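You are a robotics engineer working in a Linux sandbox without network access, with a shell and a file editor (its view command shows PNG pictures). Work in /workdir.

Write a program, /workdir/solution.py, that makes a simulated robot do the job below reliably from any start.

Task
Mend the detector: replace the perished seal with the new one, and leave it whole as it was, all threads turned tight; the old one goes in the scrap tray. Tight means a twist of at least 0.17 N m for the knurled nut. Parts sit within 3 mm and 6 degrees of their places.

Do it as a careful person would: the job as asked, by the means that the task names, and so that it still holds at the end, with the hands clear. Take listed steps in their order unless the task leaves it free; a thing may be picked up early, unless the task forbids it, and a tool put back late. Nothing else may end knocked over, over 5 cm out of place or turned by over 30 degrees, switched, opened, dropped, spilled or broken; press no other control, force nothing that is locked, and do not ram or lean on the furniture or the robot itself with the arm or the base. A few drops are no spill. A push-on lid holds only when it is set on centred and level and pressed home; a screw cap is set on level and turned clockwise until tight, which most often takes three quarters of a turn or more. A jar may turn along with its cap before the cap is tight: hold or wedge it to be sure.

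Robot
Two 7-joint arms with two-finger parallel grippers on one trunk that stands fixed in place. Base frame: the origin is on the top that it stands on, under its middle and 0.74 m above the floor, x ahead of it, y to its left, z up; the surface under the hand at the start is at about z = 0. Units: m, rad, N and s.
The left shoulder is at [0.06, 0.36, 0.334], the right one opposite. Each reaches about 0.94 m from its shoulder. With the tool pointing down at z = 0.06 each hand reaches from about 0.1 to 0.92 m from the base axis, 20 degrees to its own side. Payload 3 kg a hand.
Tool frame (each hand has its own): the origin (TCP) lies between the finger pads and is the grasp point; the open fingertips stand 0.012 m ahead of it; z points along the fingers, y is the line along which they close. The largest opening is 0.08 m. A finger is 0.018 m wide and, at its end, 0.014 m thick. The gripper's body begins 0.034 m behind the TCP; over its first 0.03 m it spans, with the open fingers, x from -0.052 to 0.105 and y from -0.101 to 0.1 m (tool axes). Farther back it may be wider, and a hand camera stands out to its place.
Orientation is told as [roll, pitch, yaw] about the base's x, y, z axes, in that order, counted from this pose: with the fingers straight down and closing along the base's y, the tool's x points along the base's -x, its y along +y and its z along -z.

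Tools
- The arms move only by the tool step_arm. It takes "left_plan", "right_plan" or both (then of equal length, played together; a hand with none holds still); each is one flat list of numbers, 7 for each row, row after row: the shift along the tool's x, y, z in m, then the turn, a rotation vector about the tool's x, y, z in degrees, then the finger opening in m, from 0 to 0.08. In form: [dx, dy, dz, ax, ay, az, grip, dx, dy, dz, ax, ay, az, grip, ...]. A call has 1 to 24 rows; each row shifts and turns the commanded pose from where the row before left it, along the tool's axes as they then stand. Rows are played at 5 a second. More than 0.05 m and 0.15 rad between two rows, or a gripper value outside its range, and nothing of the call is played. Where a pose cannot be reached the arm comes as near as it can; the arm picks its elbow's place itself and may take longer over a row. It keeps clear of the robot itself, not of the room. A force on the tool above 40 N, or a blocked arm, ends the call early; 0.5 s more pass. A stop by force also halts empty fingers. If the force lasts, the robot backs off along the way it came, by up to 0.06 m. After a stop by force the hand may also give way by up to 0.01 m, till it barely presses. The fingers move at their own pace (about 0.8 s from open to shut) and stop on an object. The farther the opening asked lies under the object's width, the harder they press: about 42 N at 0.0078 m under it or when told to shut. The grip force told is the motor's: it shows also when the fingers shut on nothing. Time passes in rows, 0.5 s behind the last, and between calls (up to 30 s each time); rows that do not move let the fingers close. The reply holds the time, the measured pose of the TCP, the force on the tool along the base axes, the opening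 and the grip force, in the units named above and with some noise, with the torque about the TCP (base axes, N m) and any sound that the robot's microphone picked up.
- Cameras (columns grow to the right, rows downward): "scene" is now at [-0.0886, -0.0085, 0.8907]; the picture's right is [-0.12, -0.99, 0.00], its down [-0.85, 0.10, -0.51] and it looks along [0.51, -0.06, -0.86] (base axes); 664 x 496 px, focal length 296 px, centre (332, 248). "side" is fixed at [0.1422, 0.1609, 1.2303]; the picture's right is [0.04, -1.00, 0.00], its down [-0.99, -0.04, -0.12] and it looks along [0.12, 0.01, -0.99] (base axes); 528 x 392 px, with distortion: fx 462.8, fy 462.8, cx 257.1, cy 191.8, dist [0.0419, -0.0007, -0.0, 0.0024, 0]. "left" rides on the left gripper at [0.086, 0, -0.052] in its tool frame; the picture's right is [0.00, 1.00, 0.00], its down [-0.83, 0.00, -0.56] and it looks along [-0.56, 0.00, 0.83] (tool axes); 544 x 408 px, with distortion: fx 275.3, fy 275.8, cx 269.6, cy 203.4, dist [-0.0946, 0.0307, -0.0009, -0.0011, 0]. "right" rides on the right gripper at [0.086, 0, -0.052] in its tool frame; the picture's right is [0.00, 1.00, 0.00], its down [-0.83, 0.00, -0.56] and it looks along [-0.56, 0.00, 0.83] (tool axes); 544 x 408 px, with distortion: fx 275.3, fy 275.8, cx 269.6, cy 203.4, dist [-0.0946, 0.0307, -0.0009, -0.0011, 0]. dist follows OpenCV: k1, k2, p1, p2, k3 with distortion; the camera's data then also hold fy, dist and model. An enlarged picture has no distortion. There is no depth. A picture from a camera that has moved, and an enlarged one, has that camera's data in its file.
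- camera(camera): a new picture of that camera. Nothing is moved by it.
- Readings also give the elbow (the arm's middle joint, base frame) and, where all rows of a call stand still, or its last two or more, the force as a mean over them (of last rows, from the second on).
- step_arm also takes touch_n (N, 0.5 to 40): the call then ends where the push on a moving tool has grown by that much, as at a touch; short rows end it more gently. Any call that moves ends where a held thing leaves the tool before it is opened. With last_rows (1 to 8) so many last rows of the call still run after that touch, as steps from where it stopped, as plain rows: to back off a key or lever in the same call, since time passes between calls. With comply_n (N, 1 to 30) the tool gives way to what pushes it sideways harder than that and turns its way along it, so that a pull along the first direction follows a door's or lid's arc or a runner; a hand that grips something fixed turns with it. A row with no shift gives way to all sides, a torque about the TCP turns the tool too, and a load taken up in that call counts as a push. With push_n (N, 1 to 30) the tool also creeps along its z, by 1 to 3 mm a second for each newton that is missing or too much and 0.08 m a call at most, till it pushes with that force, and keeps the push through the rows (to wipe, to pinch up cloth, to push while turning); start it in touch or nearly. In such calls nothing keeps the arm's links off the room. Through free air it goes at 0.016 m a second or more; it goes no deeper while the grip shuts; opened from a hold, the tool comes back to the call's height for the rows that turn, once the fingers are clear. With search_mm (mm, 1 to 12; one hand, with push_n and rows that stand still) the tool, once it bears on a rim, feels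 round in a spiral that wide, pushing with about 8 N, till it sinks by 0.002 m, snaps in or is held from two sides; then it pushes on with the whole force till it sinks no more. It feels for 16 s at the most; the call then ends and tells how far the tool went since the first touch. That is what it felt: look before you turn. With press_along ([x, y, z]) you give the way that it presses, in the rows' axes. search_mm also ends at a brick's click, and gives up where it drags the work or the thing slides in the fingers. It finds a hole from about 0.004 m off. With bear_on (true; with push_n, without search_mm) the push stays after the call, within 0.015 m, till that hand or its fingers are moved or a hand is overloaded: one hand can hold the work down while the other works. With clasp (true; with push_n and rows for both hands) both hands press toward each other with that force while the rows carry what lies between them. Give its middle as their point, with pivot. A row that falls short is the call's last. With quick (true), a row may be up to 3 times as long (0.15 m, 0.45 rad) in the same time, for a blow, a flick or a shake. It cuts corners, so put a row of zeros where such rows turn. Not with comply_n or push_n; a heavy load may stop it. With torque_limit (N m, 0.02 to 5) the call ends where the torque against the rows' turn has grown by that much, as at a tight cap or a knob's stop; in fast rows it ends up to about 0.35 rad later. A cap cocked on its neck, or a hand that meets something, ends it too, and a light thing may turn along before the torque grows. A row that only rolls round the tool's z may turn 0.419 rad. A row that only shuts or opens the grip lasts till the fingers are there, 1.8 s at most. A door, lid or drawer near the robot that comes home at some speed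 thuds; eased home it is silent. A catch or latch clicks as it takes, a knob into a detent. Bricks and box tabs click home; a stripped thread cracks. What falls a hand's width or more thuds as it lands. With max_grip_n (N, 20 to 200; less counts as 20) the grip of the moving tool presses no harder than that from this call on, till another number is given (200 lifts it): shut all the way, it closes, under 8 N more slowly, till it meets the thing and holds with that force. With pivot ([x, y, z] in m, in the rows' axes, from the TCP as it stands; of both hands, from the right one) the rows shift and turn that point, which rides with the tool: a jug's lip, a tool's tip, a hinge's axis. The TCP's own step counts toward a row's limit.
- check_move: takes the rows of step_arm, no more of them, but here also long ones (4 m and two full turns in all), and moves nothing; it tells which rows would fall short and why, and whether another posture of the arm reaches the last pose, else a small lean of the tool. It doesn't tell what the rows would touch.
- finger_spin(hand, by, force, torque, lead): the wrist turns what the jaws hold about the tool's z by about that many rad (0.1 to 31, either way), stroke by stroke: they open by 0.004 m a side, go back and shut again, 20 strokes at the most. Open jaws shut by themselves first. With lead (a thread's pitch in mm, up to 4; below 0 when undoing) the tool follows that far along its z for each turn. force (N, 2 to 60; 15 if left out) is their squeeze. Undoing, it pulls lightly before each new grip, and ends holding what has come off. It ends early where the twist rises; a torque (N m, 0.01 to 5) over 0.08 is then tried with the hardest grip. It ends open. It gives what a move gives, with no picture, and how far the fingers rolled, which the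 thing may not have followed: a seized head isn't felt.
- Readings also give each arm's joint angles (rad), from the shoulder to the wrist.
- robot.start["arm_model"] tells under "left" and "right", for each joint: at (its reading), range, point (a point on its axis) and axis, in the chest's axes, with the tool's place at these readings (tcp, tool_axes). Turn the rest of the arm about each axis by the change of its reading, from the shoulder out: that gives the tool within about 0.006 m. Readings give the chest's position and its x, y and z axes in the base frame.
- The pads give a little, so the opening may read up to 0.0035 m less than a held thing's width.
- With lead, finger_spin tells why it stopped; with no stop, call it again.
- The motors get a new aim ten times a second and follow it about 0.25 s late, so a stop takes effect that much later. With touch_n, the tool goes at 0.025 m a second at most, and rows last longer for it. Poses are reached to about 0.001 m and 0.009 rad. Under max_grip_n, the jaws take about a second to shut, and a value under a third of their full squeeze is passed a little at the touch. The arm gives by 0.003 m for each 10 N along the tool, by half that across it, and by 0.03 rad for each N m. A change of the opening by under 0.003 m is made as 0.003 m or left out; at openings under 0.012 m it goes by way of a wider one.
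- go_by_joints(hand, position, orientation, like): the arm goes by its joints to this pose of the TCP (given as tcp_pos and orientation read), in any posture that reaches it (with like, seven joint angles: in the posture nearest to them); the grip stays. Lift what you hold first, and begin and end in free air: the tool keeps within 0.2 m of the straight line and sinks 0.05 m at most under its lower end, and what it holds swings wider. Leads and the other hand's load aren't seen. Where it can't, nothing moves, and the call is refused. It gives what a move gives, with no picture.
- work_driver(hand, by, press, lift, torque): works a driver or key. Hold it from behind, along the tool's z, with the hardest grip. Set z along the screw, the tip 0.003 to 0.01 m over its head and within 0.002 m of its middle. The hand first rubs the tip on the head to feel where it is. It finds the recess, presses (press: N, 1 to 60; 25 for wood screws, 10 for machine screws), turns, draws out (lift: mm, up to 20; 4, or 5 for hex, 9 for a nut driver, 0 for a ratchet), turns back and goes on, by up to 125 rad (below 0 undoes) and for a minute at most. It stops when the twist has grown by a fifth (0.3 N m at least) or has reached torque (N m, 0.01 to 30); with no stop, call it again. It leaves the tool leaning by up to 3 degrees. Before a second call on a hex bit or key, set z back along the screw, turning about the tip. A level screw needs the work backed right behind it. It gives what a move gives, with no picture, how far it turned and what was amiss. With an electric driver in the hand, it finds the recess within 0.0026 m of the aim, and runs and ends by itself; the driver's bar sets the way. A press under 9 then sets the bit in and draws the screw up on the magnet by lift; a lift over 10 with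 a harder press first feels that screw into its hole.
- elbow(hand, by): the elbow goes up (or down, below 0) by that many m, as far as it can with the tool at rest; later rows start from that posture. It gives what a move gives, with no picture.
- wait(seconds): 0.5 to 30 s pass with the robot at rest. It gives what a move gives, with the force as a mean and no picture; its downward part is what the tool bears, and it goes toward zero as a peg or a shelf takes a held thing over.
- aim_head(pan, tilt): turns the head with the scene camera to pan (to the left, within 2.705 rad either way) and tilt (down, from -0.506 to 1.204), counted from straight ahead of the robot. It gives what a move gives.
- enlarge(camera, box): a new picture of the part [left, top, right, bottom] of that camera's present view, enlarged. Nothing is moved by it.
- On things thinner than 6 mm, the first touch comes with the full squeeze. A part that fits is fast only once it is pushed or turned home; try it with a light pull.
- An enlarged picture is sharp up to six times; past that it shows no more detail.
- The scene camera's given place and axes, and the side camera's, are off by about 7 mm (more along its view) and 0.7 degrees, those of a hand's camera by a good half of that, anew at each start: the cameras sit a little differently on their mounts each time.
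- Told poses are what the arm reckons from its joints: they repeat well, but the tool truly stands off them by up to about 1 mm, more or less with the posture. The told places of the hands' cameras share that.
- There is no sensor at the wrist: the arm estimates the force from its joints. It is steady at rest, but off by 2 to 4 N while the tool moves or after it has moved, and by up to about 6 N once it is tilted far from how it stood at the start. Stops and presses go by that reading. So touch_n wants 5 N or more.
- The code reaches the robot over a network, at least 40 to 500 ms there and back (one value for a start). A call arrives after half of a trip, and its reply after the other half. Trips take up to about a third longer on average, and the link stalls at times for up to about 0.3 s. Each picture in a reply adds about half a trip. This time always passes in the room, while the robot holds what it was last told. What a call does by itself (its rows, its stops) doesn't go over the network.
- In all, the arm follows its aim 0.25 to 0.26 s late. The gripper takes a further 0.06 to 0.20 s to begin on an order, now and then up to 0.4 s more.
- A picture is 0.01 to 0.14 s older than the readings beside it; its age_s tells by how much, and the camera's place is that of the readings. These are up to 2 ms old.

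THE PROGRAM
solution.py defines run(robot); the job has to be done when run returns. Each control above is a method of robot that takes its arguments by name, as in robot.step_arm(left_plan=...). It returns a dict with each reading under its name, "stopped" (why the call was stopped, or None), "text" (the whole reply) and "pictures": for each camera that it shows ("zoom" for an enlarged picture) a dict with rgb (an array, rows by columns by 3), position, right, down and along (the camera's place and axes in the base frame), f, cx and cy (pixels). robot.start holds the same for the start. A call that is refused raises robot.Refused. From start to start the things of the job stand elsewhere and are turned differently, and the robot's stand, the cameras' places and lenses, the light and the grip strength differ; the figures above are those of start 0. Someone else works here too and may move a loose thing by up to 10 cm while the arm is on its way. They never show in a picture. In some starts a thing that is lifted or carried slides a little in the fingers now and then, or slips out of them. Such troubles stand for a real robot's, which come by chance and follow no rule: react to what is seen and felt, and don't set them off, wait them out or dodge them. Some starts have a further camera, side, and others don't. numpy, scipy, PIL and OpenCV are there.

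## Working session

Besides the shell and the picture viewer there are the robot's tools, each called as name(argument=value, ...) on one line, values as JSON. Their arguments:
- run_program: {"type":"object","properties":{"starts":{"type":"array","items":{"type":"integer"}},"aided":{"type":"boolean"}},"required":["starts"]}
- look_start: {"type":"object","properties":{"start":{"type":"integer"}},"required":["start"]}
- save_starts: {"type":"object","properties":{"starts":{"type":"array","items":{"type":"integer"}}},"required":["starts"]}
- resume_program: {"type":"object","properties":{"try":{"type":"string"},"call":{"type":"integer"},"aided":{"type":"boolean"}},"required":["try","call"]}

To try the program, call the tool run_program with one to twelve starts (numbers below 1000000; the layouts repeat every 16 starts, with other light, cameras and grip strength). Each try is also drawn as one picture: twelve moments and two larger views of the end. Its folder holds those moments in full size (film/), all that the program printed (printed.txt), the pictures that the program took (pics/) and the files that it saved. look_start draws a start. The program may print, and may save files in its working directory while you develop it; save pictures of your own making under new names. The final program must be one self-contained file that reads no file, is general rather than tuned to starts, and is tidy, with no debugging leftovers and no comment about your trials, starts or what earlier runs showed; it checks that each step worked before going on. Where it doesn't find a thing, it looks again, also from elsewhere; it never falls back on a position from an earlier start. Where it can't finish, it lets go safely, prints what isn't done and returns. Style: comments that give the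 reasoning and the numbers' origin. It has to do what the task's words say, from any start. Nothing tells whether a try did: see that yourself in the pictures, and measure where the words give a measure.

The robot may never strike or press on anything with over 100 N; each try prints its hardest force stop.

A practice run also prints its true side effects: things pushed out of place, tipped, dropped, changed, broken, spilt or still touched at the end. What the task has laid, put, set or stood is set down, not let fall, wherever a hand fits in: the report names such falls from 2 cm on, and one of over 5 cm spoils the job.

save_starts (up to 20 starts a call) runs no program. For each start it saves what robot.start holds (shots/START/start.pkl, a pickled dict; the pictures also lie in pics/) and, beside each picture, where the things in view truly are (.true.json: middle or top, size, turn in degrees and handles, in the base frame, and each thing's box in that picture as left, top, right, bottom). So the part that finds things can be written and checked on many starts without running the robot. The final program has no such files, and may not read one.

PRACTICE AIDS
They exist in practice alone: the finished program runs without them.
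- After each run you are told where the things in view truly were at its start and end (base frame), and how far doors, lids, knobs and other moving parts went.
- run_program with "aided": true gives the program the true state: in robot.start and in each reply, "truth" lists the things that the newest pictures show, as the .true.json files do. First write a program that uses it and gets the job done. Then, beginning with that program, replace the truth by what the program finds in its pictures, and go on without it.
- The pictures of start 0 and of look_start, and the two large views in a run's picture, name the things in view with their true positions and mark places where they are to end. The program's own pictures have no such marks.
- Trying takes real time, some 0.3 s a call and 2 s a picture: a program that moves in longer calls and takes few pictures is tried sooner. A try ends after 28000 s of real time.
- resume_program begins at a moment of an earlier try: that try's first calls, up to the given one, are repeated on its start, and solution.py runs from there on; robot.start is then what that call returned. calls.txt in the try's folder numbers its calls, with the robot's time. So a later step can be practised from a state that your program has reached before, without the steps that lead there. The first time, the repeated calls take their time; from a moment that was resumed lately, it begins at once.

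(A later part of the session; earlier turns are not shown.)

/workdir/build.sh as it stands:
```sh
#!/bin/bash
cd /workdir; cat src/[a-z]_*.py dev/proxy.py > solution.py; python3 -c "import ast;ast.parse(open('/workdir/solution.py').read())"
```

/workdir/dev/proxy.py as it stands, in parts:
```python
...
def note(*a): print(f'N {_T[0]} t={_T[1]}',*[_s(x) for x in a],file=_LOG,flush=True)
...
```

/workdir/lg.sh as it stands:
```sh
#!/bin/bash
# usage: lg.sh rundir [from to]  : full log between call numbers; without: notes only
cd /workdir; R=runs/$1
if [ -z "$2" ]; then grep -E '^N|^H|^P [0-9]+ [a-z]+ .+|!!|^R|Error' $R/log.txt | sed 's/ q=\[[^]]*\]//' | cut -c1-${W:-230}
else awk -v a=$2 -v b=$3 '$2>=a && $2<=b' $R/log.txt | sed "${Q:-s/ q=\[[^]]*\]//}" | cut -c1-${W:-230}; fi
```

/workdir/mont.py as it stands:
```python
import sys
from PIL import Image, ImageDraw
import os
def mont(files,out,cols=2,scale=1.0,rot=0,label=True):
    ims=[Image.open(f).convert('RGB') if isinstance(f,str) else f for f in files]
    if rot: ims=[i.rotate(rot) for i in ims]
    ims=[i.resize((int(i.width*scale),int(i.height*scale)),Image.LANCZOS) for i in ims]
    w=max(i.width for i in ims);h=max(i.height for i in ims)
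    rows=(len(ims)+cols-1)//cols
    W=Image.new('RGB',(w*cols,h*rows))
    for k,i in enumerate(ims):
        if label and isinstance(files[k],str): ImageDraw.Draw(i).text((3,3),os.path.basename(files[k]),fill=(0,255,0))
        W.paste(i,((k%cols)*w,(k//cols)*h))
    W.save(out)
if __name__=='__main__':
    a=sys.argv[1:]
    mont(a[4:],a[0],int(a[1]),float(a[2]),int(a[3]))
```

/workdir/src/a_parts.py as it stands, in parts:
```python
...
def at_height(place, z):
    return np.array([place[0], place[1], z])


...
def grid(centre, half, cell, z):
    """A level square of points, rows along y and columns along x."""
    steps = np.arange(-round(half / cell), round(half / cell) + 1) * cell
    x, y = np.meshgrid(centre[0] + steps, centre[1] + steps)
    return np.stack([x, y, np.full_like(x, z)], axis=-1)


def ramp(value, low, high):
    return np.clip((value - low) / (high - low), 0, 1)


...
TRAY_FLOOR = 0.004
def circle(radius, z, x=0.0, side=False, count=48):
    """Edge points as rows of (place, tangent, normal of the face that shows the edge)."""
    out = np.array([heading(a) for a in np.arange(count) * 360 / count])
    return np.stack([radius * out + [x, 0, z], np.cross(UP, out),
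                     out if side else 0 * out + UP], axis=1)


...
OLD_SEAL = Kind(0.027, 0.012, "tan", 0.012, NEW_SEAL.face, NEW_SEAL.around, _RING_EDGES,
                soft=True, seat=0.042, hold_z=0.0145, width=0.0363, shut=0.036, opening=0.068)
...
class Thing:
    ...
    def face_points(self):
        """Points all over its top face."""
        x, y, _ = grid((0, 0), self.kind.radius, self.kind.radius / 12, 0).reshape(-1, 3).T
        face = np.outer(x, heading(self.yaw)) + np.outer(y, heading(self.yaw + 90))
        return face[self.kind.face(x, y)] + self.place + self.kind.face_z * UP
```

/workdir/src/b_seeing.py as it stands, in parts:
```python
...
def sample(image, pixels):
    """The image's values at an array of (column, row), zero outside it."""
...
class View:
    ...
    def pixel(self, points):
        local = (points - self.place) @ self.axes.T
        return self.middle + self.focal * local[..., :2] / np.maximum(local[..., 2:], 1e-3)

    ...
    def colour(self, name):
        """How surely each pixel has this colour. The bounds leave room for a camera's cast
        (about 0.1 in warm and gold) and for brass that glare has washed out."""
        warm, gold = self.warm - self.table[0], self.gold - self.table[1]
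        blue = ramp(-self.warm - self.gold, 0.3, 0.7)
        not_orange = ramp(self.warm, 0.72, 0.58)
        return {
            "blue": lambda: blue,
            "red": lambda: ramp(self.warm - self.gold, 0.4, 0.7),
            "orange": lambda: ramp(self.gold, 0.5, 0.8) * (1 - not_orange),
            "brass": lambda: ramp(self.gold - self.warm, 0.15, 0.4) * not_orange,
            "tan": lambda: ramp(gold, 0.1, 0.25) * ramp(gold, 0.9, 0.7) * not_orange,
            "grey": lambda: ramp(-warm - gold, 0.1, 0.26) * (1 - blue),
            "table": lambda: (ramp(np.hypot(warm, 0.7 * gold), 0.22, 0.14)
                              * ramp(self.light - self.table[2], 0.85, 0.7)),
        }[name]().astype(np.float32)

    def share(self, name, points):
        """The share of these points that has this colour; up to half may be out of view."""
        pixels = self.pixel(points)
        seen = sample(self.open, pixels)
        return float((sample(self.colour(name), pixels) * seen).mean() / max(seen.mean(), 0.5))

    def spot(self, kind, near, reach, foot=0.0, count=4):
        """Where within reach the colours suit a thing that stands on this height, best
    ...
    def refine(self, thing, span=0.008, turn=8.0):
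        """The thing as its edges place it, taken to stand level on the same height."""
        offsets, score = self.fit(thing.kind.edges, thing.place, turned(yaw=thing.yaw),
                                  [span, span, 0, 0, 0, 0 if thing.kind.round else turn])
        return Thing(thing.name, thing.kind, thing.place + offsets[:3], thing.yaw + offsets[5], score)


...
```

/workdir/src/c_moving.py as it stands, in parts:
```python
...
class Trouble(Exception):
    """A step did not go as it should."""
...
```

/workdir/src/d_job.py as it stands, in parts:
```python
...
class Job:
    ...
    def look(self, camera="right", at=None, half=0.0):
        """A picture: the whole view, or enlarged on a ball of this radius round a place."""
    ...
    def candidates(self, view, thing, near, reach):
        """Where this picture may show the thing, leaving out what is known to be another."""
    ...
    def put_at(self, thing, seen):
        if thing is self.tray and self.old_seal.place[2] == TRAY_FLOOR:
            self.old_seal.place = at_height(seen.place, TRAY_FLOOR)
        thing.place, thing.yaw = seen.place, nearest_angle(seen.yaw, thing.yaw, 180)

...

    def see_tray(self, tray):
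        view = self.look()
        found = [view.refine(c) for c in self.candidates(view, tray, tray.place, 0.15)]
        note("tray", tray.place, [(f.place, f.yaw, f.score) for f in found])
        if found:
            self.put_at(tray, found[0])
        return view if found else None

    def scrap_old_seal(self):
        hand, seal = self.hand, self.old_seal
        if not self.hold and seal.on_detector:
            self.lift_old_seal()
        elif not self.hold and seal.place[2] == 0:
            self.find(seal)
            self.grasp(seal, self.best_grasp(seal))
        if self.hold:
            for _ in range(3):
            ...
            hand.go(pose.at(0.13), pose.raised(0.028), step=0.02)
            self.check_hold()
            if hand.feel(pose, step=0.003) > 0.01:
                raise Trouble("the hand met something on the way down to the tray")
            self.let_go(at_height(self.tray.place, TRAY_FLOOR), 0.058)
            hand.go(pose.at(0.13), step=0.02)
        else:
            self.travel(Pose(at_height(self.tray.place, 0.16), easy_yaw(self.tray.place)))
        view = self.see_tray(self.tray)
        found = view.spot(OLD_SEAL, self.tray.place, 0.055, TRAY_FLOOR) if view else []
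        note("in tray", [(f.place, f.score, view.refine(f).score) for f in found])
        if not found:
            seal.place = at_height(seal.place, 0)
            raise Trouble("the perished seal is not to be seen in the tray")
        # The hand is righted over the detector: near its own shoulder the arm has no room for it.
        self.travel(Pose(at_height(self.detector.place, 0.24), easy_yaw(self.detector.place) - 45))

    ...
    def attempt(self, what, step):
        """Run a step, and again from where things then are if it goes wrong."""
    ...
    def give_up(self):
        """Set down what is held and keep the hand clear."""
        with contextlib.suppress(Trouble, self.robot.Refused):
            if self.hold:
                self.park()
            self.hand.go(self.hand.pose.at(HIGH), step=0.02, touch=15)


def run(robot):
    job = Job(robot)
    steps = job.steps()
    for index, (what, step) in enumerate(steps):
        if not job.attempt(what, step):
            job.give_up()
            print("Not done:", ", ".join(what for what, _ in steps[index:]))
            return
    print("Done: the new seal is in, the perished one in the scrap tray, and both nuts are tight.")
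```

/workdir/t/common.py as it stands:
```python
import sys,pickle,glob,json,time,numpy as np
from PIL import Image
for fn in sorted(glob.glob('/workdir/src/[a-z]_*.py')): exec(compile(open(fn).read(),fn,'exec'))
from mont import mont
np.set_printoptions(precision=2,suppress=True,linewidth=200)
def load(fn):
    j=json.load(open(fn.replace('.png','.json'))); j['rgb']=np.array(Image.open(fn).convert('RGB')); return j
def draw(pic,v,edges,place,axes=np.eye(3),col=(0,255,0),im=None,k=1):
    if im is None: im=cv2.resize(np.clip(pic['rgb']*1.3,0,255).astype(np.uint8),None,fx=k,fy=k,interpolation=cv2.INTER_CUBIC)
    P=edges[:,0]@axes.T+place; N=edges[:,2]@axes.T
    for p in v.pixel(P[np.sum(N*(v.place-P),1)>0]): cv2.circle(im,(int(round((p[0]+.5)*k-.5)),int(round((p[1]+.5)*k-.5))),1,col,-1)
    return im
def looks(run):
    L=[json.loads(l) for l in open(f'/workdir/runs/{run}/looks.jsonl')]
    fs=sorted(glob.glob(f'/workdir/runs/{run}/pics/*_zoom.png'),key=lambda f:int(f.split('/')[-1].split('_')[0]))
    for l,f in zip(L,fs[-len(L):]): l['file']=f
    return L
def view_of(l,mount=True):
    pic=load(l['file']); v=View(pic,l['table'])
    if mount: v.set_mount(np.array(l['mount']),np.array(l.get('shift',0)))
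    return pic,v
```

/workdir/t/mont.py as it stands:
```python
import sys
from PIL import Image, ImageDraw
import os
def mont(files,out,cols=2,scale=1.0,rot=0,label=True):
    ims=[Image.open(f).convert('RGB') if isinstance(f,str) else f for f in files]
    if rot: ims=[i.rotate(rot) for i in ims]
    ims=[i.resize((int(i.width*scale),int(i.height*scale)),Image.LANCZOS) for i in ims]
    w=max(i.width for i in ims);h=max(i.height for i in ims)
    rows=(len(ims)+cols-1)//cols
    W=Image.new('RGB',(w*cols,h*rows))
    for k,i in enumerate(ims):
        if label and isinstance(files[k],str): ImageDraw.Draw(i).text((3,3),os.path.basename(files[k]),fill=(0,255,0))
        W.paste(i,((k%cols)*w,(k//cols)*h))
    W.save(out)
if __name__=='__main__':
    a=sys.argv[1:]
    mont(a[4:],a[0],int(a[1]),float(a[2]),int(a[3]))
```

View /tmp/m.png

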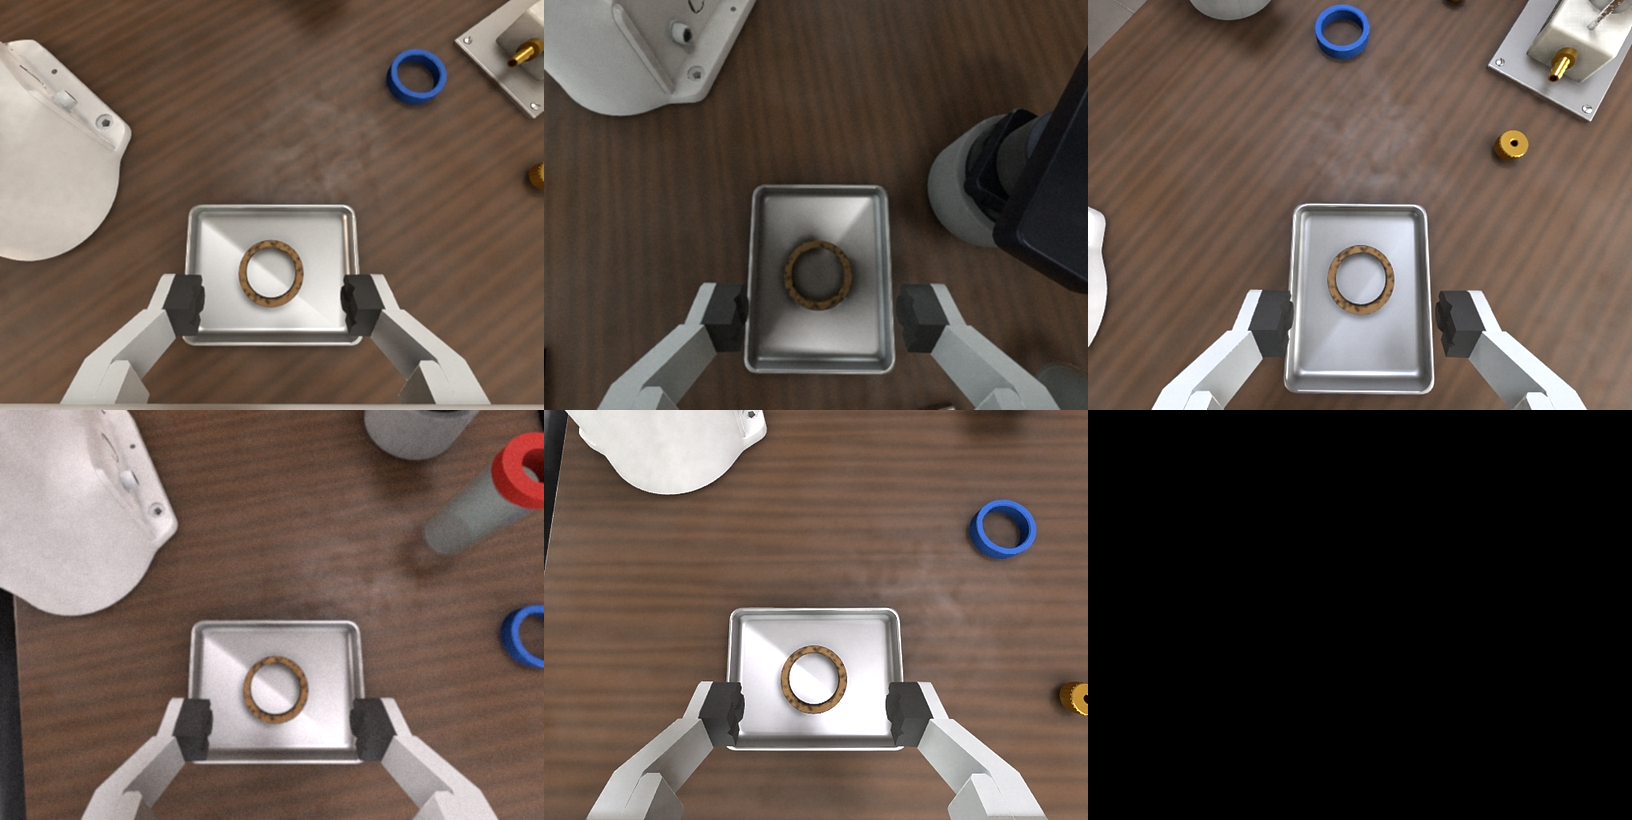

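```bash
cd /workdir && cat > t/t8.py <<'E'
exec(open('/workdir/t/common.py').read())
for run in sorted(glob.glob('/workdir/runs/030_*')):
    run=run.split('/')[-1]
    L=looks(run)
    ii=[i for i,l in enumerate(L) if l['held']=='perished seal']
    if not ii or max(ii)+1>=len(L): continue
    l=L[max(ii)+1]
    pic,v=view_of(l)
    c=np.array([t['centre'] for t in l['truth'] if t['name']=='perished seal'][0]); c[2]=0.004
    t=v.refine(Thing('',OLD_SEAL,c))
    px=v.pixel(t.face_points())
    q=lambda m,px: np.percentile(sample(m,px),[10,50,90])
    print(run,'ring warm',q(v.warm-v.table[0],px),'gold',q(v.gold-v.table[1],px),'light',q(v.light-v.table[2],px),t.score)
    px=v.pixel(grid((0.33,0),0.12,0.005,0).reshape(-1,3)); px=px[sample(v.open,px)>.99]
    print('     table warm',q(v.warm-v.table[0],px),'gold',q(v.gold-v.table[1],px),'light',q(v.light-v.table[2],px))
E
python3 t/t8.py
```

```text
030_start1 ring warm [-0.07  0.02  0.04] gold [-0.02  0.15  0.2 ] light [0.09 0.3  0.4 ] 0.975729763507843
     table warm [-0.11 -0.01  0.02] gold [-0.09 -0.01  0.02] light [-0.03  0.09  0.21]
030_start13 ring warm [-0.    0.04  0.06] gold [0.13 0.22 0.27] light [-0.36 -0.15 -0.04] 0.9922173619270325
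     table warm [-0.21  0.01  0.05] gold [-0.17 -0.    0.06] light [-0.37 -0.19  0.25]
030_start15 ring warm [-0.05  0.01  0.03] gold [0.   0.14 0.18] light [0.03 0.26 0.35] 0.8641300201416016
     table warm [-0.17 -0.02  0.01] gold [-0.14 -0.04 -0.01] light [0.04 0.16 0.34]
030_start2 ring warm [-0.06  0.03  0.06] gold [-0.    0.15  0.21] light [-0.15  0.04  0.18] 0.9791666865348816
     table warm [-0.22 -0.    0.03] gold [-0.16 -0.01  0.03] light [-0.24 -0.1   0.55]
030_start3 ring warm [-0.03  0.03  0.05] gold [0.01 0.16 0.2 ] light [-0.    0.22  0.33] 0.96875
     table warm [-0.21  0.01  0.04] gold [-0.16 -0.02  0.02] light [-0.01  0.09  0.63]
```

```bash
cd /workdir && python3 - <<'E'
import re
p='src/b_seeing.py'; s=open(p).read()
s=s.replace('"tan": lambda: ramp(gold, 0.1, 0.25) * ramp(gold, 0.9, 0.7) * not_orange,','"tan": lambda: ramp(gold, 0.04, 0.12) * ramp(gold, 0.6, 0.45) * not_orange,')
open(p,'w').write(s)
p='src/d_job.py'; s=open(p).read()
old=s[s.index("        view = self.see_tray(self.tray)\n        found = view.spot(OLD_SEAL"):s.index("        # The hand is righted over the detector")]
new='''        view = self.look()
        found = [view.refine(c) for c in view.spot(OLD_SEAL, self.tray.place, 0.12, TRAY_FLOOR)]
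        note("in tray", [(f.place, f.score, view.share("grey", circle(0.035, 0)[:, 0] + f.place)) for f in found])
        if not any(f.score > 0.4 and view.share("grey", circle(0.035, 0)[:, 0] + f.place) > 0.5 for f in found):
            seal.place = at_height(seal.place, 0)
            raise Trouble("the perished seal is not to be seen in the tray")
'''
s=s.replace(old,new)
old=s[s.index("    def see_tray(self, tray):"):s.index("    def scrap_old_seal")]
new='''    def see_tray(self, tray):
        view = self.look()
        found = [view.refine(c) for c in self.candidates(view, tray, tray.place, 0.15)]
        note("tray", tray.place, [(f.place, f.yaw, f.score) for f in found])
        if found:
            self.put_at(tray, found[0])
        return bool(found)

'''
s=s.replace(old,new)
old=s[s.index("def run(robot):"):]
new='''def run(robot):
    job, undone = Job(robot), []
    steps = job.steps()
    for index, (what, step) in enumerate(steps):
        if job.attempt(what, step):
            continue
        job.give_up()
        if step == job.scrap_old_seal and not job.old_seal.on_detector:
            undone.append(what)         # the detector can be made whole all the same
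        else:
            undone += [later for later, _ in steps[index:]]
            break
    if undone:
        print("Not done:", ", ".join(undone))
    else:
        print("Done: the new seal is in, the perished one in the scrap tray, and both nuts are tight.")
'''
s=s.replace(old,new)
open(p,'w').write(s)
E
cat > t/t6.py <<'E'
exec(open('/workdir/t/common.py').read())
for run,n in (('030_start1',145),('030_start2',149),('030_start3',166),('030_start13',151),('030_start15',154)):
    L=looks(run)
    l=[l for l in L if l['n']==n][0]
    pic,v=view_of(l); tray=[t for t in l['things'] if t[0]=='scrap tray'][0]
    print(run,[t['centre'] for t in l['truth'] if t['name']=='perished seal'],[(f.place*1000,f.score,v.refine(f).score,v.share("grey", circle(0.035, 0)[:, 0] + v.refine(f).place)) for f in v.spot(OLD_SEAL,np.array(tray[1]),0.3,0.004)])
E
python3 t/t6.py; ./build.sh
```

```text
030_start1 [[0.253, -0.236, 0.01]] [(array([ 251.06, -237.82,    4.  ]), np.float32(0.62017435), 0.9751338958740234, 1.0), (array([ 58.68, -35.32,   4.  ]), np.float32(0.412742), 0.12980805337429047, 0.0)]
030_start2 [[0.236, -0.208, 0.01]] [(array([ 233.93, -207.88,    4.  ]), np.float32(0.6546414), 0.9479166865348816, 1.0), (array([ -39.44, -251.75,    4.  ]), np.float32(0.35113144), 0.27060723304748535, 0.3509705662727356)]
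030_start3 [[0.313, -0.227, 0.01]] [(array([ 315.7 , -226.46,    4.  ]), np.float32(0.7213557), 0.9583333134651184, 1.0)]
030_start13 [[0.14, -0.086, 0.01]] [(array([142.89, -87.09,   4.  ]), np.float32(0.8495669), 0.9920969009399414, 1.0), (array([-62.98, -70.21,   4.  ]), np.float32(0.3896562), 0.12746097147464752, 0.2291666716337204), (array([  65.27, -184.96,    4.  ]), np.float32(0.35009757), 0.15771102905273438, 0.23890571296215057)]
030_start15 [[0.286, -0.183, 0.01]] [(array([ 289.05, -184.85,    4.  ]), np.float32(0.6010652), 0.8958333134651184, 1.0)]
```

run_program(starts=[0,2,4,5,6,7,8,9,10,11,12,14], aided=true)

```text
start 0: the program ran to its end; ended at 2077 s after 603 calls; force stops 0; side effects: none; picture: runs/034_start0/film.png
truly, at the start (base frame, m): detector float middle [0.335, 0.14, 0.073], turned -90.0 degrees; seal middle [0.379, -0.017, 0.006], turned -127.0 degrees; sight tube middle [0.335, 0.14, 0.094], turned -90.0 degrees; vent head middle [0.335, 0.14, 0.164], turned -90.0 degrees; knurled nut middle [0.335, 0.181, 0.163], turned -90.0 degrees; knurled nut middle [0.335, 0.099, 0.163], turned -90.0 degrees; perished seal middle [0.335, 0.14, 0.048], turned -90.0 degrees; scrap tray top [0.459, -0.23, 0.004], turned -122.0 degrees; scrap tray middle [0.459, -0.23, 0.011], turned -122.0 degrees; leaflet middle [0.572, 0.515, 0.133], turned -81.0 degrees
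truly, at the end (base frame, m): detector float middle [0.335, 0.14, 0.073], turned -90.0 degrees; seal middle [0.336, 0.14, 0.048], turned -152.0 degrees; sight tube middle [0.335, 0.14, 0.094], turned -60.0 degrees; vent head middle [0.335, 0.14, 0.164], turned -90.0 degrees; knurled nut middle [0.335, 0.181, 0.163], turned 92.0 degrees; knurled nut middle [0.335, 0.099, 0.163], turned 4.0 degrees; perished seal middle [0.461, -0.231, 0.01], turned -77.0 degrees; scrap tray top [0.459, -0.23, 0.004], turned -122.0 degrees; scrap tray middle [0.459, -0.23, 0.011], turned -122.0 degrees; leaflet middle [0.572, 0.515, 0.133], turned -81.0 degrees
second nut tight: a nut does not stay tight
first nut tight: a nut does not stay tight
first nut tight: a nut does not stay tight
first nut tight: a nut does not stay tight
first nut tight: a nut does not stay tight
Not done: first nut tight, last look

start 2: the program ran to its end; ended at 1000 s after 385 calls; force stops 0; side effects: none; picture: runs/034_start2/film.png
truly, at the start (base frame, m): seal middle [0.247, 0.027, 0.006], turned -32.0 degrees; sight tube middle [0.185, 0.19, 0.094], turned -90.0 degrees; vent head middle [0.185, 0.19, 0.164], turned -90.0 degrees; knurled nut middle [0.185, 0.231, 0.163], turned -90.0 degrees; knurled nut middle [0.185, 0.149, 0.163], turned -90.0 degrees; perished seal middle [0.185, 0.19, 0.048], turned -90.0 degrees; scrap tray top [0.235, -0.208, 0.004], turned -103.0 degrees; leaflet middle [0.391, 0.514, 0.133], turned -89.0 degrees
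truly, at the end (base frame, m): seal middle [0.185, 0.19, 0.048], turned -56.0 degrees; sight tube middle [0.186, 0.19, 0.094], turned -61.0 degrees; vent head middle [0.185, 0.191, 0.164], turned -90.0 degrees; knurled nut middle [0.185, 0.231, 0.163], turned 114.0 degrees; knurled nut middle [0.185, 0.149, 0.163], turned 44.0 degrees; perished seal middle [0.236, -0.208, 0.01], turned -58.0 degrees; scrap tray top [0.235, -0.208, 0.004], turned -103.0 degrees; leaflet middle [0.391, 0.514, 0.133], turned -89.0 degrees; door lever middle [0.672, 1.062, 0.281], turned to -0.0 degrees (shut 0.0, open 40.0)
truly, parts that move: door lever turns from 0 (shut) to 40 (open) degrees: -0 at the start, -0 to -0 on the way, -0 at the end
Done: the new seal is in, the perished one in the scrap tray, and both nuts are tight.

start 4: the program ran to its end; ended at 1205 s after 452 calls; force stops 0; side effects: none; picture: runs/034_start4/film.png
truly, at the start (base frame, m): detector float middle [0.335, 0.14, 0.073], turned -90.0 degrees; seal middle [0.223, -0.002, 0.006], turned 125.0 degrees; sight tube middle [0.335, 0.14, 0.094], turned -90.0 degrees; vent head middle [0.335, 0.14, 0.164], turned -90.0 degrees; knurled nut middle [0.335, 0.181, 0.163], turned -90.0 degrees; knurled nut middle [0.335, 0.099, 0.163], turned -90.0 degrees; perished seal middle [0.335, 0.14, 0.048], turned -90.0 degrees; scrap tray top [0.459, -0.102, 0.004], turned -64.0 degrees; leaflet middle [0.561, 0.325, 0.133], turned -74.0 degrees; scrap tray middle [0.459, -0.102, 0.011], turned -64.0 degrees
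truly, at the end (base frame, m): detector float middle [0.335, 0.14, 0.073], turned -90.0 degrees; seal middle [0.335, 0.14, 0.048], turned 111.0 degrees; sight tube middle [0.335, 0.14, 0.094], turned -90.0 degrees; vent head middle [0.335, 0.14, 0.164], turned -89.0 degrees; knurled nut middle [0.335, 0.181, 0.163], turned 60.0 degrees; knurled nut middle [0.335, 0.099, 0.163], turned 39.0 degrees; perished seal middle [0.459, -0.104, 0.01], turned -110.0 degrees; scrap tray top [0.459, -0.102, 0.004], turned -64.0 degrees; leaflet middle [0.561, 0.325, 0.133], turned -74.0 degrees; scrap tray middle [0.459, -0.102, 0.011], turned -64.0 degrees
first nut tight: a nut does not stay tight
first nut tight: a nut does not stay tight
first nut tight: a nut does not stay tight
Done: the new seal is in, the perished one in the scrap tray, and both nuts are tight.

start 5: the program ran to its end; ended at 462 s after 252 calls; force stops 2, the hardest at 40 N; side effects: none; picture: runs/034_start5/film.png
truly, at the start (base frame, m): detector float middle [0.335, 0.14, 0.073], turned -90.0 degrees; seal middle [0.201, 0.096, 0.006], turned -109.0 degrees; sight tube middle [0.335, 0.14, 0.094], turned -90.0 degrees; vent head middle [0.335, 0.14, 0.164], turned -90.0 degrees; knurled nut middle [0.335, 0.181, 0.163], turned -90.0 degrees; knurled nut middle [0.335, 0.099, 0.163], turned -90.0 degrees; perished seal middle [0.335, 0.14, 0.048], turned -90.0 degrees; scrap tray top [0.238, -0.081, 0.004], turned -129.0 degrees; leaflet middle [0.543, 0.429, 0.133], turned -90.0 degrees
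truly, at the end (base frame, m): detector float middle [0.335, 0.14, 0.073], turned -90.0 degrees; seal middle [0.334, 0.139, 0.059], turned -110.0 degrees; sight tube middle [0.511, 0.089, 0.04], turned -90.0 degrees; top gasket middle [0.512, 0.089, 0.082], turned -90.0 degrees; vent head middle [0.536, -0.084, 0.021], turned -105.0 degrees; knurled nut middle [0.185, 0.19, 0.008], turned 77.0 degrees; knurled nut middle [0.436, 0.015, 0.008], turned 117.0 degrees; perished seal middle [0.24, -0.082, 0.01], turned -84.0 degrees; scrap tray top [0.238, -0.081, 0.004], turned -129.0 degrees; scrap tray middle [0.238, -0.081, 0.011], turned -129.0 degrees
new seal on: a part has slipped out of the fingers
new seal on: the new seal does not lie on its seat
new seal on: stopped in row 5 (right hand): the force on the tool passed its limit at 40 N (the readings are from after the stop); the commanded pose is now the measured one
new seal on: stopped in row 5 (right hand): the force on the tool passed its limit at 40 N (the readings are from after the stop); the commanded pose is now the measured one
Not done: new seal on, sight tube on, vent head on, second nut on, first nut on and snug, second nut tight, first nut tight, last look

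start 6: the program ran to its end; ended at 931 s after 386 calls; force stops 0; side effects: none; picture: runs/034_start6/film.png
truly, at the start (base frame, m): detector float middle [0.335, 0.14, 0.073], turned -90.0 degrees; seal middle [0.353, -0.003, 0.006], turned -176.0 degrees; sight tube middle [0.335, 0.14, 0.094], turned -90.0 degrees; vent head middle [0.335, 0.14, 0.164], turned -90.0 degrees; knurled nut middle [0.335, 0.181, 0.163], turned -90.0 degrees; knurled nut middle [0.335, 0.099, 0.163], turned -90.0 degrees; perished seal middle [0.335, 0.14, 0.048], turned -90.0 degrees; scrap tray top [0.398, -0.196, 0.004], turned -112.0 degrees; leaflet middle [0.502, 0.358, 0.133], turned -83.0 degrees; scrap tray middle [0.398, -0.196, 0.011], turned -112.0 degrees
truly, at the end (base frame, m): detector float middle [0.335, 0.14, 0.073], turned -90.0 degrees; seal middle [0.335, 0.139, 0.048], turned 157.0 degrees; sight tube middle [0.335, 0.139, 0.094], turned -59.0 degrees; vent head middle [0.335, 0.14, 0.164], turned -90.0 degrees; knurled nut middle [0.335, 0.181, 0.163], turned 89.0 degrees; knurled nut middle [0.335, 0.099, 0.163], turned 24.0 degrees; perished seal middle [0.398, -0.198, 0.01], turned -67.0 degrees; scrap tray top [0.398, -0.196, 0.004], turned -112.0 degrees; leaflet middle [0.502, 0.358, 0.133], turned -83.0 degrees
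Done: the new seal is in, the perished one in the scrap tray, and both nuts are tight.

start 7: the program ran to its end; ended at 839 s after 381 calls; force stops 0; side effects: none; picture: runs/034_start7/film.png
truly, at the start (base frame, m): detector float middle [0.235, 0.09, 0.073], turned -90.0 degrees; seal middle [0.319, 0.058, 0.006], turned 2.0 degrees; sight tube middle [0.235, 0.09, 0.094], turned -90.0 degrees; vent head middle [0.235, 0.09, 0.164], turned -90.0 degrees; knurled nut middle [0.235, 0.131, 0.163], turned -90.0 degrees; knurled nut middle [0.235, 0.049, 0.163], turned -90.0 degrees; perished seal middle [0.235, 0.09, 0.048], turned -90.0 degrees; scrap tray top [0.356, -0.121, 0.004], turned 94.0 degrees; leaflet middle [0.468, 0.362, 0.133], turned -89.0 degrees
truly, at the end (base frame, m): seal middle [0.236, 0.09, 0.048], turned -48.0 degrees; sight tube middle [0.235, 0.09, 0.094], turned -90.0 degrees; vent head middle [0.236, 0.09, 0.164], turned -90.0 degrees; knurled nut middle [0.235, 0.131, 0.163], turned -156.0 degrees; knurled nut middle [0.235, 0.049, 0.163], turned -6.0 degrees; perished seal middle [0.356, -0.123, 0.01], turned -130.0 degrees; scrap tray top [0.356, -0.121, 0.004], turned 94.0 degrees; door lever middle [0.722, 0.961, 0.281], turned to -0.0 degrees (shut 0.0, open 40.0); scrap tray middle [0.356, -0.121, 0.011], turned 94.0 degrees; leaflet middle [0.468, 0.362, 0.133], turned -89.0 degrees
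truly, parts that move: door lever turns from 0 (shut) to 40 (open) degrees: -0 at the start, -0 to -0 on the way, -0 at the end
Done: the new seal is in, the perished one in the scrap tray, and both nuts are tight.

start 8: the program ran to its end; ended at 1408 s after 499 calls; force stops 0; side effects: none; picture: runs/034_start8/film.png
truly, at the start (base frame, m): detector float middle [0.285, 0.19, 0.073], turned -90.0 degrees; seal middle [0.359, -0.008, 0.006], turned -118.0 degrees; sight tube middle [0.285, 0.19, 0.094], turned -90.0 degrees; vent head middle [0.285, 0.19, 0.164], turned -90.0 degrees; knurled nut middle [0.285, 0.231, 0.163], turned -90.0 degrees; knurled nut middle [0.285, 0.149, 0.163], turned -90.0 degrees; perished seal middle [0.285, 0.19, 0.048], turned -90.0 degrees; scrap tray top [0.211, -0.176, 0.004], turned -86.0 degrees; leaflet middle [0.54, 0.567, 0.133], turned -84.0 degrees
truly, at the end (base frame, m): detector float middle [0.285, 0.19, 0.073], turned -90.0 degrees; seal middle [0.285, 0.19, 0.048], turned -102.0 degrees; sight tube middle [0.286, 0.19, 0.094], turned -60.0 degrees; vent head middle [0.285, 0.19, 0.164], turned -90.0 degrees; knurled nut middle [0.285, 0.231, 0.163], turned 172.0 degrees; knurled nut middle [0.285, 0.149, 0.163], turned 18.0 degrees; perished seal middle [0.211, -0.177, 0.01], turned -41.0 degrees; scrap tray top [0.211, -0.176, 0.004], turned -86.0 degrees; leaflet middle [0.54, 0.567, 0.133], turned -84.0 degrees
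first nut tight: a nut does not stay tight
first nut tight: a nut does not stay tight
first nut tight: a nut does not stay tight
Done: the new seal is in, the perished one in the scrap tray, and both nuts are tight.

start 9: the program ran to its end; ended at 1232 s after 481 calls; force stops 0; side effects: none; picture: runs/034_start9/film.png
truly, at the start (base frame, m): seal middle [0.167, -0.024, 0.006], turned -51.0 degrees; sight tube middle [0.135, 0.14, 0.094], turned -90.0 degrees; vent head middle [0.135, 0.14, 0.164], turned -90.0 degrees; knurled nut middle [0.135, 0.181, 0.163], turned -90.0 degrees; knurled nut middle [0.135, 0.099, 0.163], turned -90.0 degrees; perished seal middle [0.135, 0.14, 0.048], turned -90.0 degrees; scrap tray top [0.166, -0.179, 0.004], turned -68.0 degrees; leaflet middle [0.364, 0.443, 0.133], turned -107.0 degrees
truly, at the end (base frame, m): detector float middle [0.135, 0.14, 0.073], turned -90.0 degrees; seal middle [0.135, 0.14, 0.048], turned -39.0 degrees; sight tube middle [0.136, 0.14, 0.094], turned -135.0 degrees; top gasket middle [0.136, 0.14, 0.135], turned -135.0 degrees; vent head middle [0.136, 0.139, 0.164], turned -90.0 degrees; knurled nut middle [0.135, 0.181, 0.163], turned 50.0 degrees; knurled nut middle [0.135, 0.099, 0.163], turned 10.0 degrees; perished seal middle [0.17, -0.178, 0.01], turned -23.0 degrees; scrap tray top [0.166, -0.179, 0.004], turned -68.0 degrees; door lever middle [0.622, 1.012, 0.281], turned to -0.0 degrees (shut 0.0, open 40.0); scrap tray middle [0.166, -0.179, 0.011], turned -68.0 degrees; leaflet middle [0.364, 0.443, 0.133], turned -107.0 degrees
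truly, parts that move: door lever turns from 0 (shut) to 40 (open) degrees: -0 at the start, -0 to -0 on the way, -0 at the end
first nut tight: a nut does not stay tight
first nut tight: a nut does not stay tight
first nut tight: a nut does not stay tight
first nut tight: a nut does not stay tight
Not done: first nut tight, last look

start 10: the program ran to its end; ended at 197 s after 100 calls; force stops 2, the hardest at 40 N; side effects: none; picture: runs/034_start10/film.png
truly, at the start (base frame, m): detector float middle [0.335, 0.14, 0.073], turned -90.0 degrees; seal middle [0.436, 0.147, 0.006], turned -113.0 degrees; sight tube middle [0.335, 0.14, 0.094], turned -90.0 degrees; vent head middle [0.335, 0.14, 0.164], turned -90.0 degrees; knurled nut middle [0.335, 0.181, 0.163], turned -90.0 degrees; knurled nut middle [0.335, 0.099, 0.163], turned -90.0 degrees; perished seal middle [0.335, 0.14, 0.048], turned -90.0 degrees; scrap tray top [0.394, -0.249, 0.004], turned -51.0 degrees; leaflet middle [0.606, 0.392, 0.133], turned -94.0 degrees
truly, at the end (base frame, m): detector float middle [0.335, 0.14, 0.073], turned -90.0 degrees; seal middle [0.436, 0.147, 0.006], turned -113.0 degrees; sight tube middle [0.335, 0.14, 0.094], turned -90.0 degrees; vent head middle [0.335, 0.14, 0.164], turned -90.0 degrees; knurled nut middle [0.335, 0.181, 0.163], turned -90.0 degrees; knurled nut middle [0.184, 0.265, 0.008], turned -102.0 degrees; perished seal middle [0.335, 0.14, 0.048], turned -90.0 degrees; scrap tray top [0.394, -0.249, 0.004], turned -51.0 degrees; scrap tray middle [0.394, -0.249, 0.011], turned -51.0 degrees
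first nut off: the knurled nut has slipped
first nut off: a nut is no longer on its stud
first nut off: stopped in row 4 (right hand): the force on the tool passed its limit at 40 N (the readings are from after the stop); the commanded pose is now the measured one
first nut off: stopped in row 4 (right hand): the force on the tool passed its limit at 40 N (the readings are from after the stop); the commanded pose is now the measured one
Not done: first nut off, second nut off, vent head off, sight tube off, perished seal into the scrap tray, new seal on, sight tube on, vent head on, second nut on, first nut on and snug, second nut tight, first nut tight, last look

start 11: the program ran to its end; ended at 523 s after 237 calls; force stops 3, the hardest at 40 N; side effects: none; picture: runs/034_start11/film.png
truly, at the start (base frame, m): detector float middle [0.285, 0.19, 0.073], turned -90.0 degrees; seal middle [0.31, 0.002, 0.006], turned 46.0 degrees; sight tube middle [0.285, 0.19, 0.094], turned -90.0 degrees; vent head middle [0.285, 0.19, 0.164], turned -90.0 degrees; knurled nut middle [0.285, 0.231, 0.163], turned -90.0 degrees; knurled nut middle [0.285, 0.149, 0.163], turned -90.0 degrees; perished seal middle [0.285, 0.19, 0.048], turned -90.0 degrees; scrap tray top [0.302, -0.198, 0.004], turned -58.0 degrees; leaflet middle [0.5, 0.508, 0.133], turned -101.0 degrees
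truly, at the end (base frame, m): detector float middle [0.285, 0.19, 0.073], turned -90.0 degrees; seal middle [0.285, 0.191, 0.059], turned 29.0 degrees; sight tube middle [0.16, 0.09, 0.04], turned -88.0 degrees; top gasket middle [0.16, 0.09, 0.082], turned -88.0 degrees; vent head middle [0.136, -0.01, 0.021], turned 3.0 degrees; knurled nut middle [0.41, 0.09, 0.008], turned 122.0 degrees; knurled nut middle [0.16, 0.165, 0.008], turned 4.0 degrees; perished seal middle [0.302, -0.199, 0.01], turned -103.0 degrees; scrap tray top [0.302, -0.198, 0.004], turned -58.0 degrees; scrap tray middle [0.302, -0.198, 0.011], turned -58.0 degrees; leaflet middle [0.5, 0.508, 0.133], turned -101.0 degrees
new seal on: the new seal does not lie on its seat
new seal on: stopped in row 5 (right hand): the force on the tool passed its limit at 40 N (the readings are from after the stop); the commanded pose is now the measured one
new seal on: stopped in row 5 (right hand): the force on the tool passed its limit at 40 N (the readings are from after the stop); the commanded pose is now the measured one
new seal on: stopped in row 5 (right hand): the force on the tool passed its limit at 40 N (the readings are from after the stop); the commanded pose is now the measured one
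Not done: new seal on, sight tube on, vent head on, second nut on, first nut on and snug, second nut tight, first nut tight, last look

start 12: the program ran to its end; ended at 880 s after 382 calls; force stops 0; side effects: none; picture: runs/034_start12/film.png
truly, at the start (base frame, m): detector float middle [0.335, 0.14, 0.073], turned -90.0 degrees; seal middle [0.255, -0.049, 0.006], turned 125.0 degrees; sight tube middle [0.335, 0.14, 0.094], turned -90.0 degrees; vent head middle [0.335, 0.14, 0.164], turned -90.0 degrees; knurled nut middle [0.335, 0.181, 0.163], turned -90.0 degrees; knurled nut middle [0.335, 0.099, 0.163], turned -90.0 degrees; perished seal middle [0.335, 0.14, 0.048], turned -90.0 degrees; scrap tray top [0.247, -0.201, 0.004], turned -54.0 degrees; leaflet middle [0.599, 0.376, 0.133], turned -95.0 degrees
truly, at the end (base frame, m): detector float middle [0.335, 0.14, 0.073], turned -90.0 degrees; seal middle [0.335, 0.139, 0.048], turned 121.0 degrees; sight tube middle [0.335, 0.139, 0.094], turned -60.0 degrees; vent head middle [0.335, 0.139, 0.164], turned -90.0 degrees; knurled nut middle [0.335, 0.181, 0.163], turned -178.0 degrees; knurled nut middle [0.335, 0.099, 0.163], turned 27.0 degrees; perished seal middle [0.25, -0.205, 0.01], turned -100.0 degrees; scrap tray top [0.247, -0.201, 0.004], turned -54.0 degrees; leaflet middle [0.599, 0.376, 0.133], turned -95.0 degrees
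Done: the new seal is in, the perished one in the scrap tray, and both nuts are tight.

start 14: the program ran to its end; ended at 1290 s after 502 calls; force stops 0; side effects: none; picture: runs/034_start14/film.png
truly, at the start (base frame, m): detector float middle [0.185, 0.19, 0.073], turned -90.0 degrees; seal middle [0.288, 0.078, 0.006], turned 22.0 degrees; sight tube middle [0.185, 0.19, 0.094], turned -90.0 degrees; vent head middle [0.185, 0.19, 0.164], turned -90.0 degrees; knurled nut middle [0.185, 0.231, 0.163], turned -90.0 degrees; knurled nut middle [0.185, 0.149, 0.163], turned -90.0 degrees; perished seal middle [0.185, 0.19, 0.048], turned -90.0 degrees; scrap tray top [0.161, -0.17, 0.004], turned -126.0 degrees; leaflet middle [0.448, 0.422, 0.133], turned -81.0 degrees
truly, at the end (base frame, m): detector float middle [0.185, 0.19, 0.073], turned -90.0 degrees; seal middle [0.185, 0.19, 0.048], turned 43.0 degrees; sight tube middle [0.186, 0.191, 0.094], turned -45.0 degrees; vent head middle [0.185, 0.19, 0.164], turned -90.0 degrees; knurled nut middle [0.185, 0.231, 0.163], turned 65.0 degrees; knurled nut middle [0.185, 0.149, 0.163], turned 52.0 degrees; perished seal middle [0.162, -0.169, 0.01], turned 9.0 degrees; scrap tray top [0.161, -0.17, 0.004], turned -126.0 degrees; leaflet middle [0.448, 0.422, 0.133], turned -81.0 degrees; door lever middle [0.672, 1.062, 0.281], turned to -0.0 degrees (shut 0.0, open 40.0)
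truly, parts that move: door lever turns from 0 (shut) to 40 (open) degrees: -0 at the start, -0 to -0 on the way, -0 at the end
vent head on: the vent head has slid in the fingers
second nut tight: a nut does not stay tight
second nut tight: a nut does not stay tight
second nut tight: a nut does not stay tight
Done: the new seal is in, the perished one in the scrap tray, and both nuts are tight.
```

```bash
cd /workdir; for s in 0 4 2 6 7 12 8 9 14; do echo == $s; ./lg.sh 034_start$s | grep -E 'tight|sits' | awk '{$1="";print}' | cut -c1-130 | tail -14; done
```

```text
== 0
 476 t=1373.0 tight 0.384
 476 t=1373.0 TROUBLE a nut does not stay tight
 480 t=1378.4 STEP first nut tight
 483 t=1381.4 sits knurled nut [ 0.0272 -0.6058 0. ] 0 0.4875 1
 503 t=1490.8 tight 1.884
 508 t=1513.0 tight 0.384
 519 t=1576.6 tight 4.884
 519 t=1576.6 TROUBLE a nut does not stay tight
 523 t=1581.9 STEP first nut tight
 526 t=1585.7 sits knurled nut [-0.1506 -0.7346 0. ] 0 0.625 1
 558 t=1805.5 tight 9.506
 587 t=2010.3 tight 19.36
 598 t=2068.5 tight 4.867
 598 t=2068.5 TROUBLE a nut does not stay tight
== 4
 392 t=989.7 tight 0.314
 401 t=1035.7 tight 3.384
 401 t=1035.7 TROUBLE a nut does not stay tight
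 405 t=1041.8 STEP first nut tight
 408 t=1045.3 sits knurled nut [-0.3041 0.2345 0. ] 0 0.6125 1
 418 t=1089.5 tight 0.367
 423 t=1114.4 tight 0.367
 430 t=1148.9 tight 1.884
 430 t=1148.9 TROUBLE a nut does not stay tight
 434 t=1155.1 STEP first nut tight
 437 t=1158.4 sits knurled nut [ 0.0378 -0.1862 0. ] 0 0.5966 1
 447 t=1199.6 tight 0.035
 449 t=1200.8 sits knurled nut [ 0.0879 -0.1033 0. ] 0 0.7866 1
 451 t=1203.1 sits vent head [-0.0341 0.6559 0. ] 0.318 0.7845 0.5089
== 2
 232 t=495.0 sits sight tube [ 0.2448 -0.1321 0. ] 0 0.9406 1
 258 t=532.7 sits vent head [-0.3833 0.641 0. ] 0.1084 0.8566 0.8399
 292 t=631.3 sits knurled nut [-0.2676 -0.1203 0. ] 0 0.8123 1
 327 t=730.6 sits knurled nut [-0.2628 -0.0494 0. ] 0 0.6625 1
 339 t=784.0 STEP second nut tight
 342 t=786.9 sits knurled nut [-0.0808 -0.0748 0. ] 0 0.6969 1
 360 t=922.6 tight 0.035
 362 t=923.9 sits knurled nut [ 0.3124 -0.4828 0. ] 0 0.7875 1
 362 t=923.9 STEP first nut tight
 364 t=926.4 sits knurled nut [-0.34 -0.6292 0. ] 0 0.7375 1
 375 t=970.5 tight 0.262
 380 t=994.0 tight 0.035
 382 t=995.3 sits knurled nut [-0.0727 0.126 0. ] 0 0.7744 1
 384 t=997.8 sits vent head [-0.3072 1.0212 0. ] -0.08131 0.7357 0.5039
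== 6
 231 t=446.5 sits sight tube [-0.3995 -0.7972 0. ] 0 0.9673 1
 255 t=476.2 sits vent head [0.2775 0.2508 0. ] -0.1314 0.8095 0.8351
 290 t=569.1 sits knurled nut [-0.2932 0.0349 0. ] 0 0.6367 1
 324 t=659.8 sits knurled nut [ 0.0269 -0.1896 0. ] 0 0.6375 1
 335 t=710.3 STEP second nut tight
 338 t=712.9 sits knurled nut [-0.1669 0.0694 0. ] 0 0.675 1
 360 t=858.8 tight 6.524
 365 t=880.7 tight 0.035
 367 t=881.8 sits knurled nut [-0.4017 0.1754 0. ] 0 0.7888 1
 367 t=881.8 STEP first nut tight
 369 t=884.1 sits knurled nut [-0.2635 -0.1023 0. ] 0 0.5625 1
 381 t=926.0 tight 0.035
 383 t=927.1 sits knurled nut [-0.326 0.233 0. ] 0 0.8258 1
 385 t=929.1 sits vent head [ 0.2679 -0.0511 0. ] 0.0842 0.7547 0.5018
== 7
 231 t=410.4 sits sight tube [-0.0252 1.0349 0. ] 0 0.9118 1
 253 t=434.4 sits vent head [0.6002 1.0984 0. ] -0.004039 0.8126 0.8417
 289 t=526.1 sits knurled nut [-1.6683 1.0376 0. ] 0 0.834 1
 324 t=612.5 sits knurled nut [-0.997 0.5122 0. ] 0 0.6242 1
 337 t=671.3 STEP second nut tight
 340 t=673.9 sits knurled nut [-0.443 1.6019 0. ] 0 0.675 1
 356 t=770.9 tight 2.512
 361 t=792.0 tight 0.035
 363 t=793.0 sits knurled nut [-0.7161 0.7023 0. ] 0 0.7125 1
 363 t=793.0 STEP first nut tight
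 365 t=794.7 sits knurled nut [0.1109 1.1502 0. ] 0 0.6754 1
 376 t=835.1 tight 0.035
 378 t=836.1 sits knurled nut [-0.0025 0.0542 0. ] 0 0.723 1
 380 t=837.8 sits vent head [0.9366 0.6115 0. ] 0.1105 0.7784 0.5224
== 12
 250 t=454.4 sits vent head [-0.3581 0.3808 0. ] -0.5371 0.8517 0.8426
 287 t=546.3 sits knurled nut [-0.8143 0.0352 0. ] 0 0.6875 1
 321 t=635.6 sits knurled nut [-1.4809 1.0105 0. ] 0 0.7945 1
 332 t=686.2 STEP second nut tight
 335 t=689.1 sits knurled nut [0.0619 0.5895 0. ] 0 0.6382 1
 349 t=757.4 tight 0.873
 358 t=811.9 tight 3.524
 363 t=832.1 tight 0.017
 365 t=833.1 sits knurled nut [-0.7838 0.5544 0. ] 0 0.7837 1
 365 t=833.1 STEP first nut tight
 367 t=835.1 sits knurled nut [-0.2242 0.7757 0. ] 0 0.6 1
 377 t=875.1 tight 0.035
 379 t=876.1 sits knurled nut [-0.8753 0.7101 0. ] 0 0.8327 1
 381 t=878.1 sits vent head [-0.3365 -0.2176 0. ] -0.5291 0.7932 0.5201
== 8
 434 t=1130.3 TROUBLE a nut does not stay tight
 438 t=1137.0 STEP first nut tight
 441 t=1141.4 sits knurled nut [ 0.2503 -0.0979 0. ] 0 0.625 1
 451 t=1182.3 tight 0.209
 456 t=1203.8 tight 0.209
 463 t=1252.1 tight 1.709
 463 t=1252.1 TROUBLE a nut does not stay tight
 467 t=1259.6 STEP first nut tight
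 470 t=1264.0 sits knurled nut [0.1447 0.479 0. ] 0 0.7965 1
 482 t=1329.9 tight 1.169
 489 t=1380.4 tight 1.535
 494 t=1402.7 tight 0.035
 496 t=1403.8 sits knurled nut [ 0.1086 -0.0356 0. ] 0 0.7246 1
 498 t=1405.7 sits vent head [0.205 0.4894 0. ] -0.2749 0.8342 0.5274
== 9
 416 t=983.1 tight 1.344
 416 t=983.1 TROUBLE a nut does not stay tight
 420 t=989.5 STEP first nut tight
 423 t=993.3 sits knurled nut [-0.2223 0.8939 0. ] 0 0.8545 1
 435 t=1045.2 tight 0.367
 442 t=1086.7 tight 1.867
 447 t=1109.1 tight 0.384
 447 t=1109.1 TROUBLE a nut does not stay tight
 451 t=1114.6 STEP first nut tight
 454 t=1118.3 sits knurled nut [-0.0442 0.5502 0. ] 0 0.6 1
 466 t=1178.2 tight 1.884
 471 t=1200.8 tight 0.367
 476 t=1223.7 tight 0.367
 476 t=1223.7 TROUBLE a nut does not stay tight
== 14
 434 t=990.0 sits knurled nut [-0.2867 0.2138 0. ] 0 0.7999 1
 454 t=1112.5 tight 5.861
 459 t=1147.2 tight 1.361
 466 t=1181.5 tight 1.884
 466 t=1181.5 TROUBLE a nut does not stay tight
 470 t=1187.5 STEP second nut tight
 473 t=1191.6 sits knurled nut [-0.4004 0.4622 0. ] 0 0.75 1
 483 t=1230.8 tight 0.035
 485 t=1231.8 sits knurled nut [0.3109 0.3618 0. ] 0 0.7395 1
 485 t=1231.8 STEP first nut tight
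 487 t=1233.7 sits knurled nut [-0.0817 0.4434 0. ] 0 0.8206 1
 497 t=1285.3 tight 0.035
 499 t=1286.3 sits knurled nut [-0.1961 0.4665 0. ] 0 0.8215 1
 501 t=1288.0 sits vent head [-0.0712 -0.0996 0. ] -0.07789 0.7864 0.5183
```

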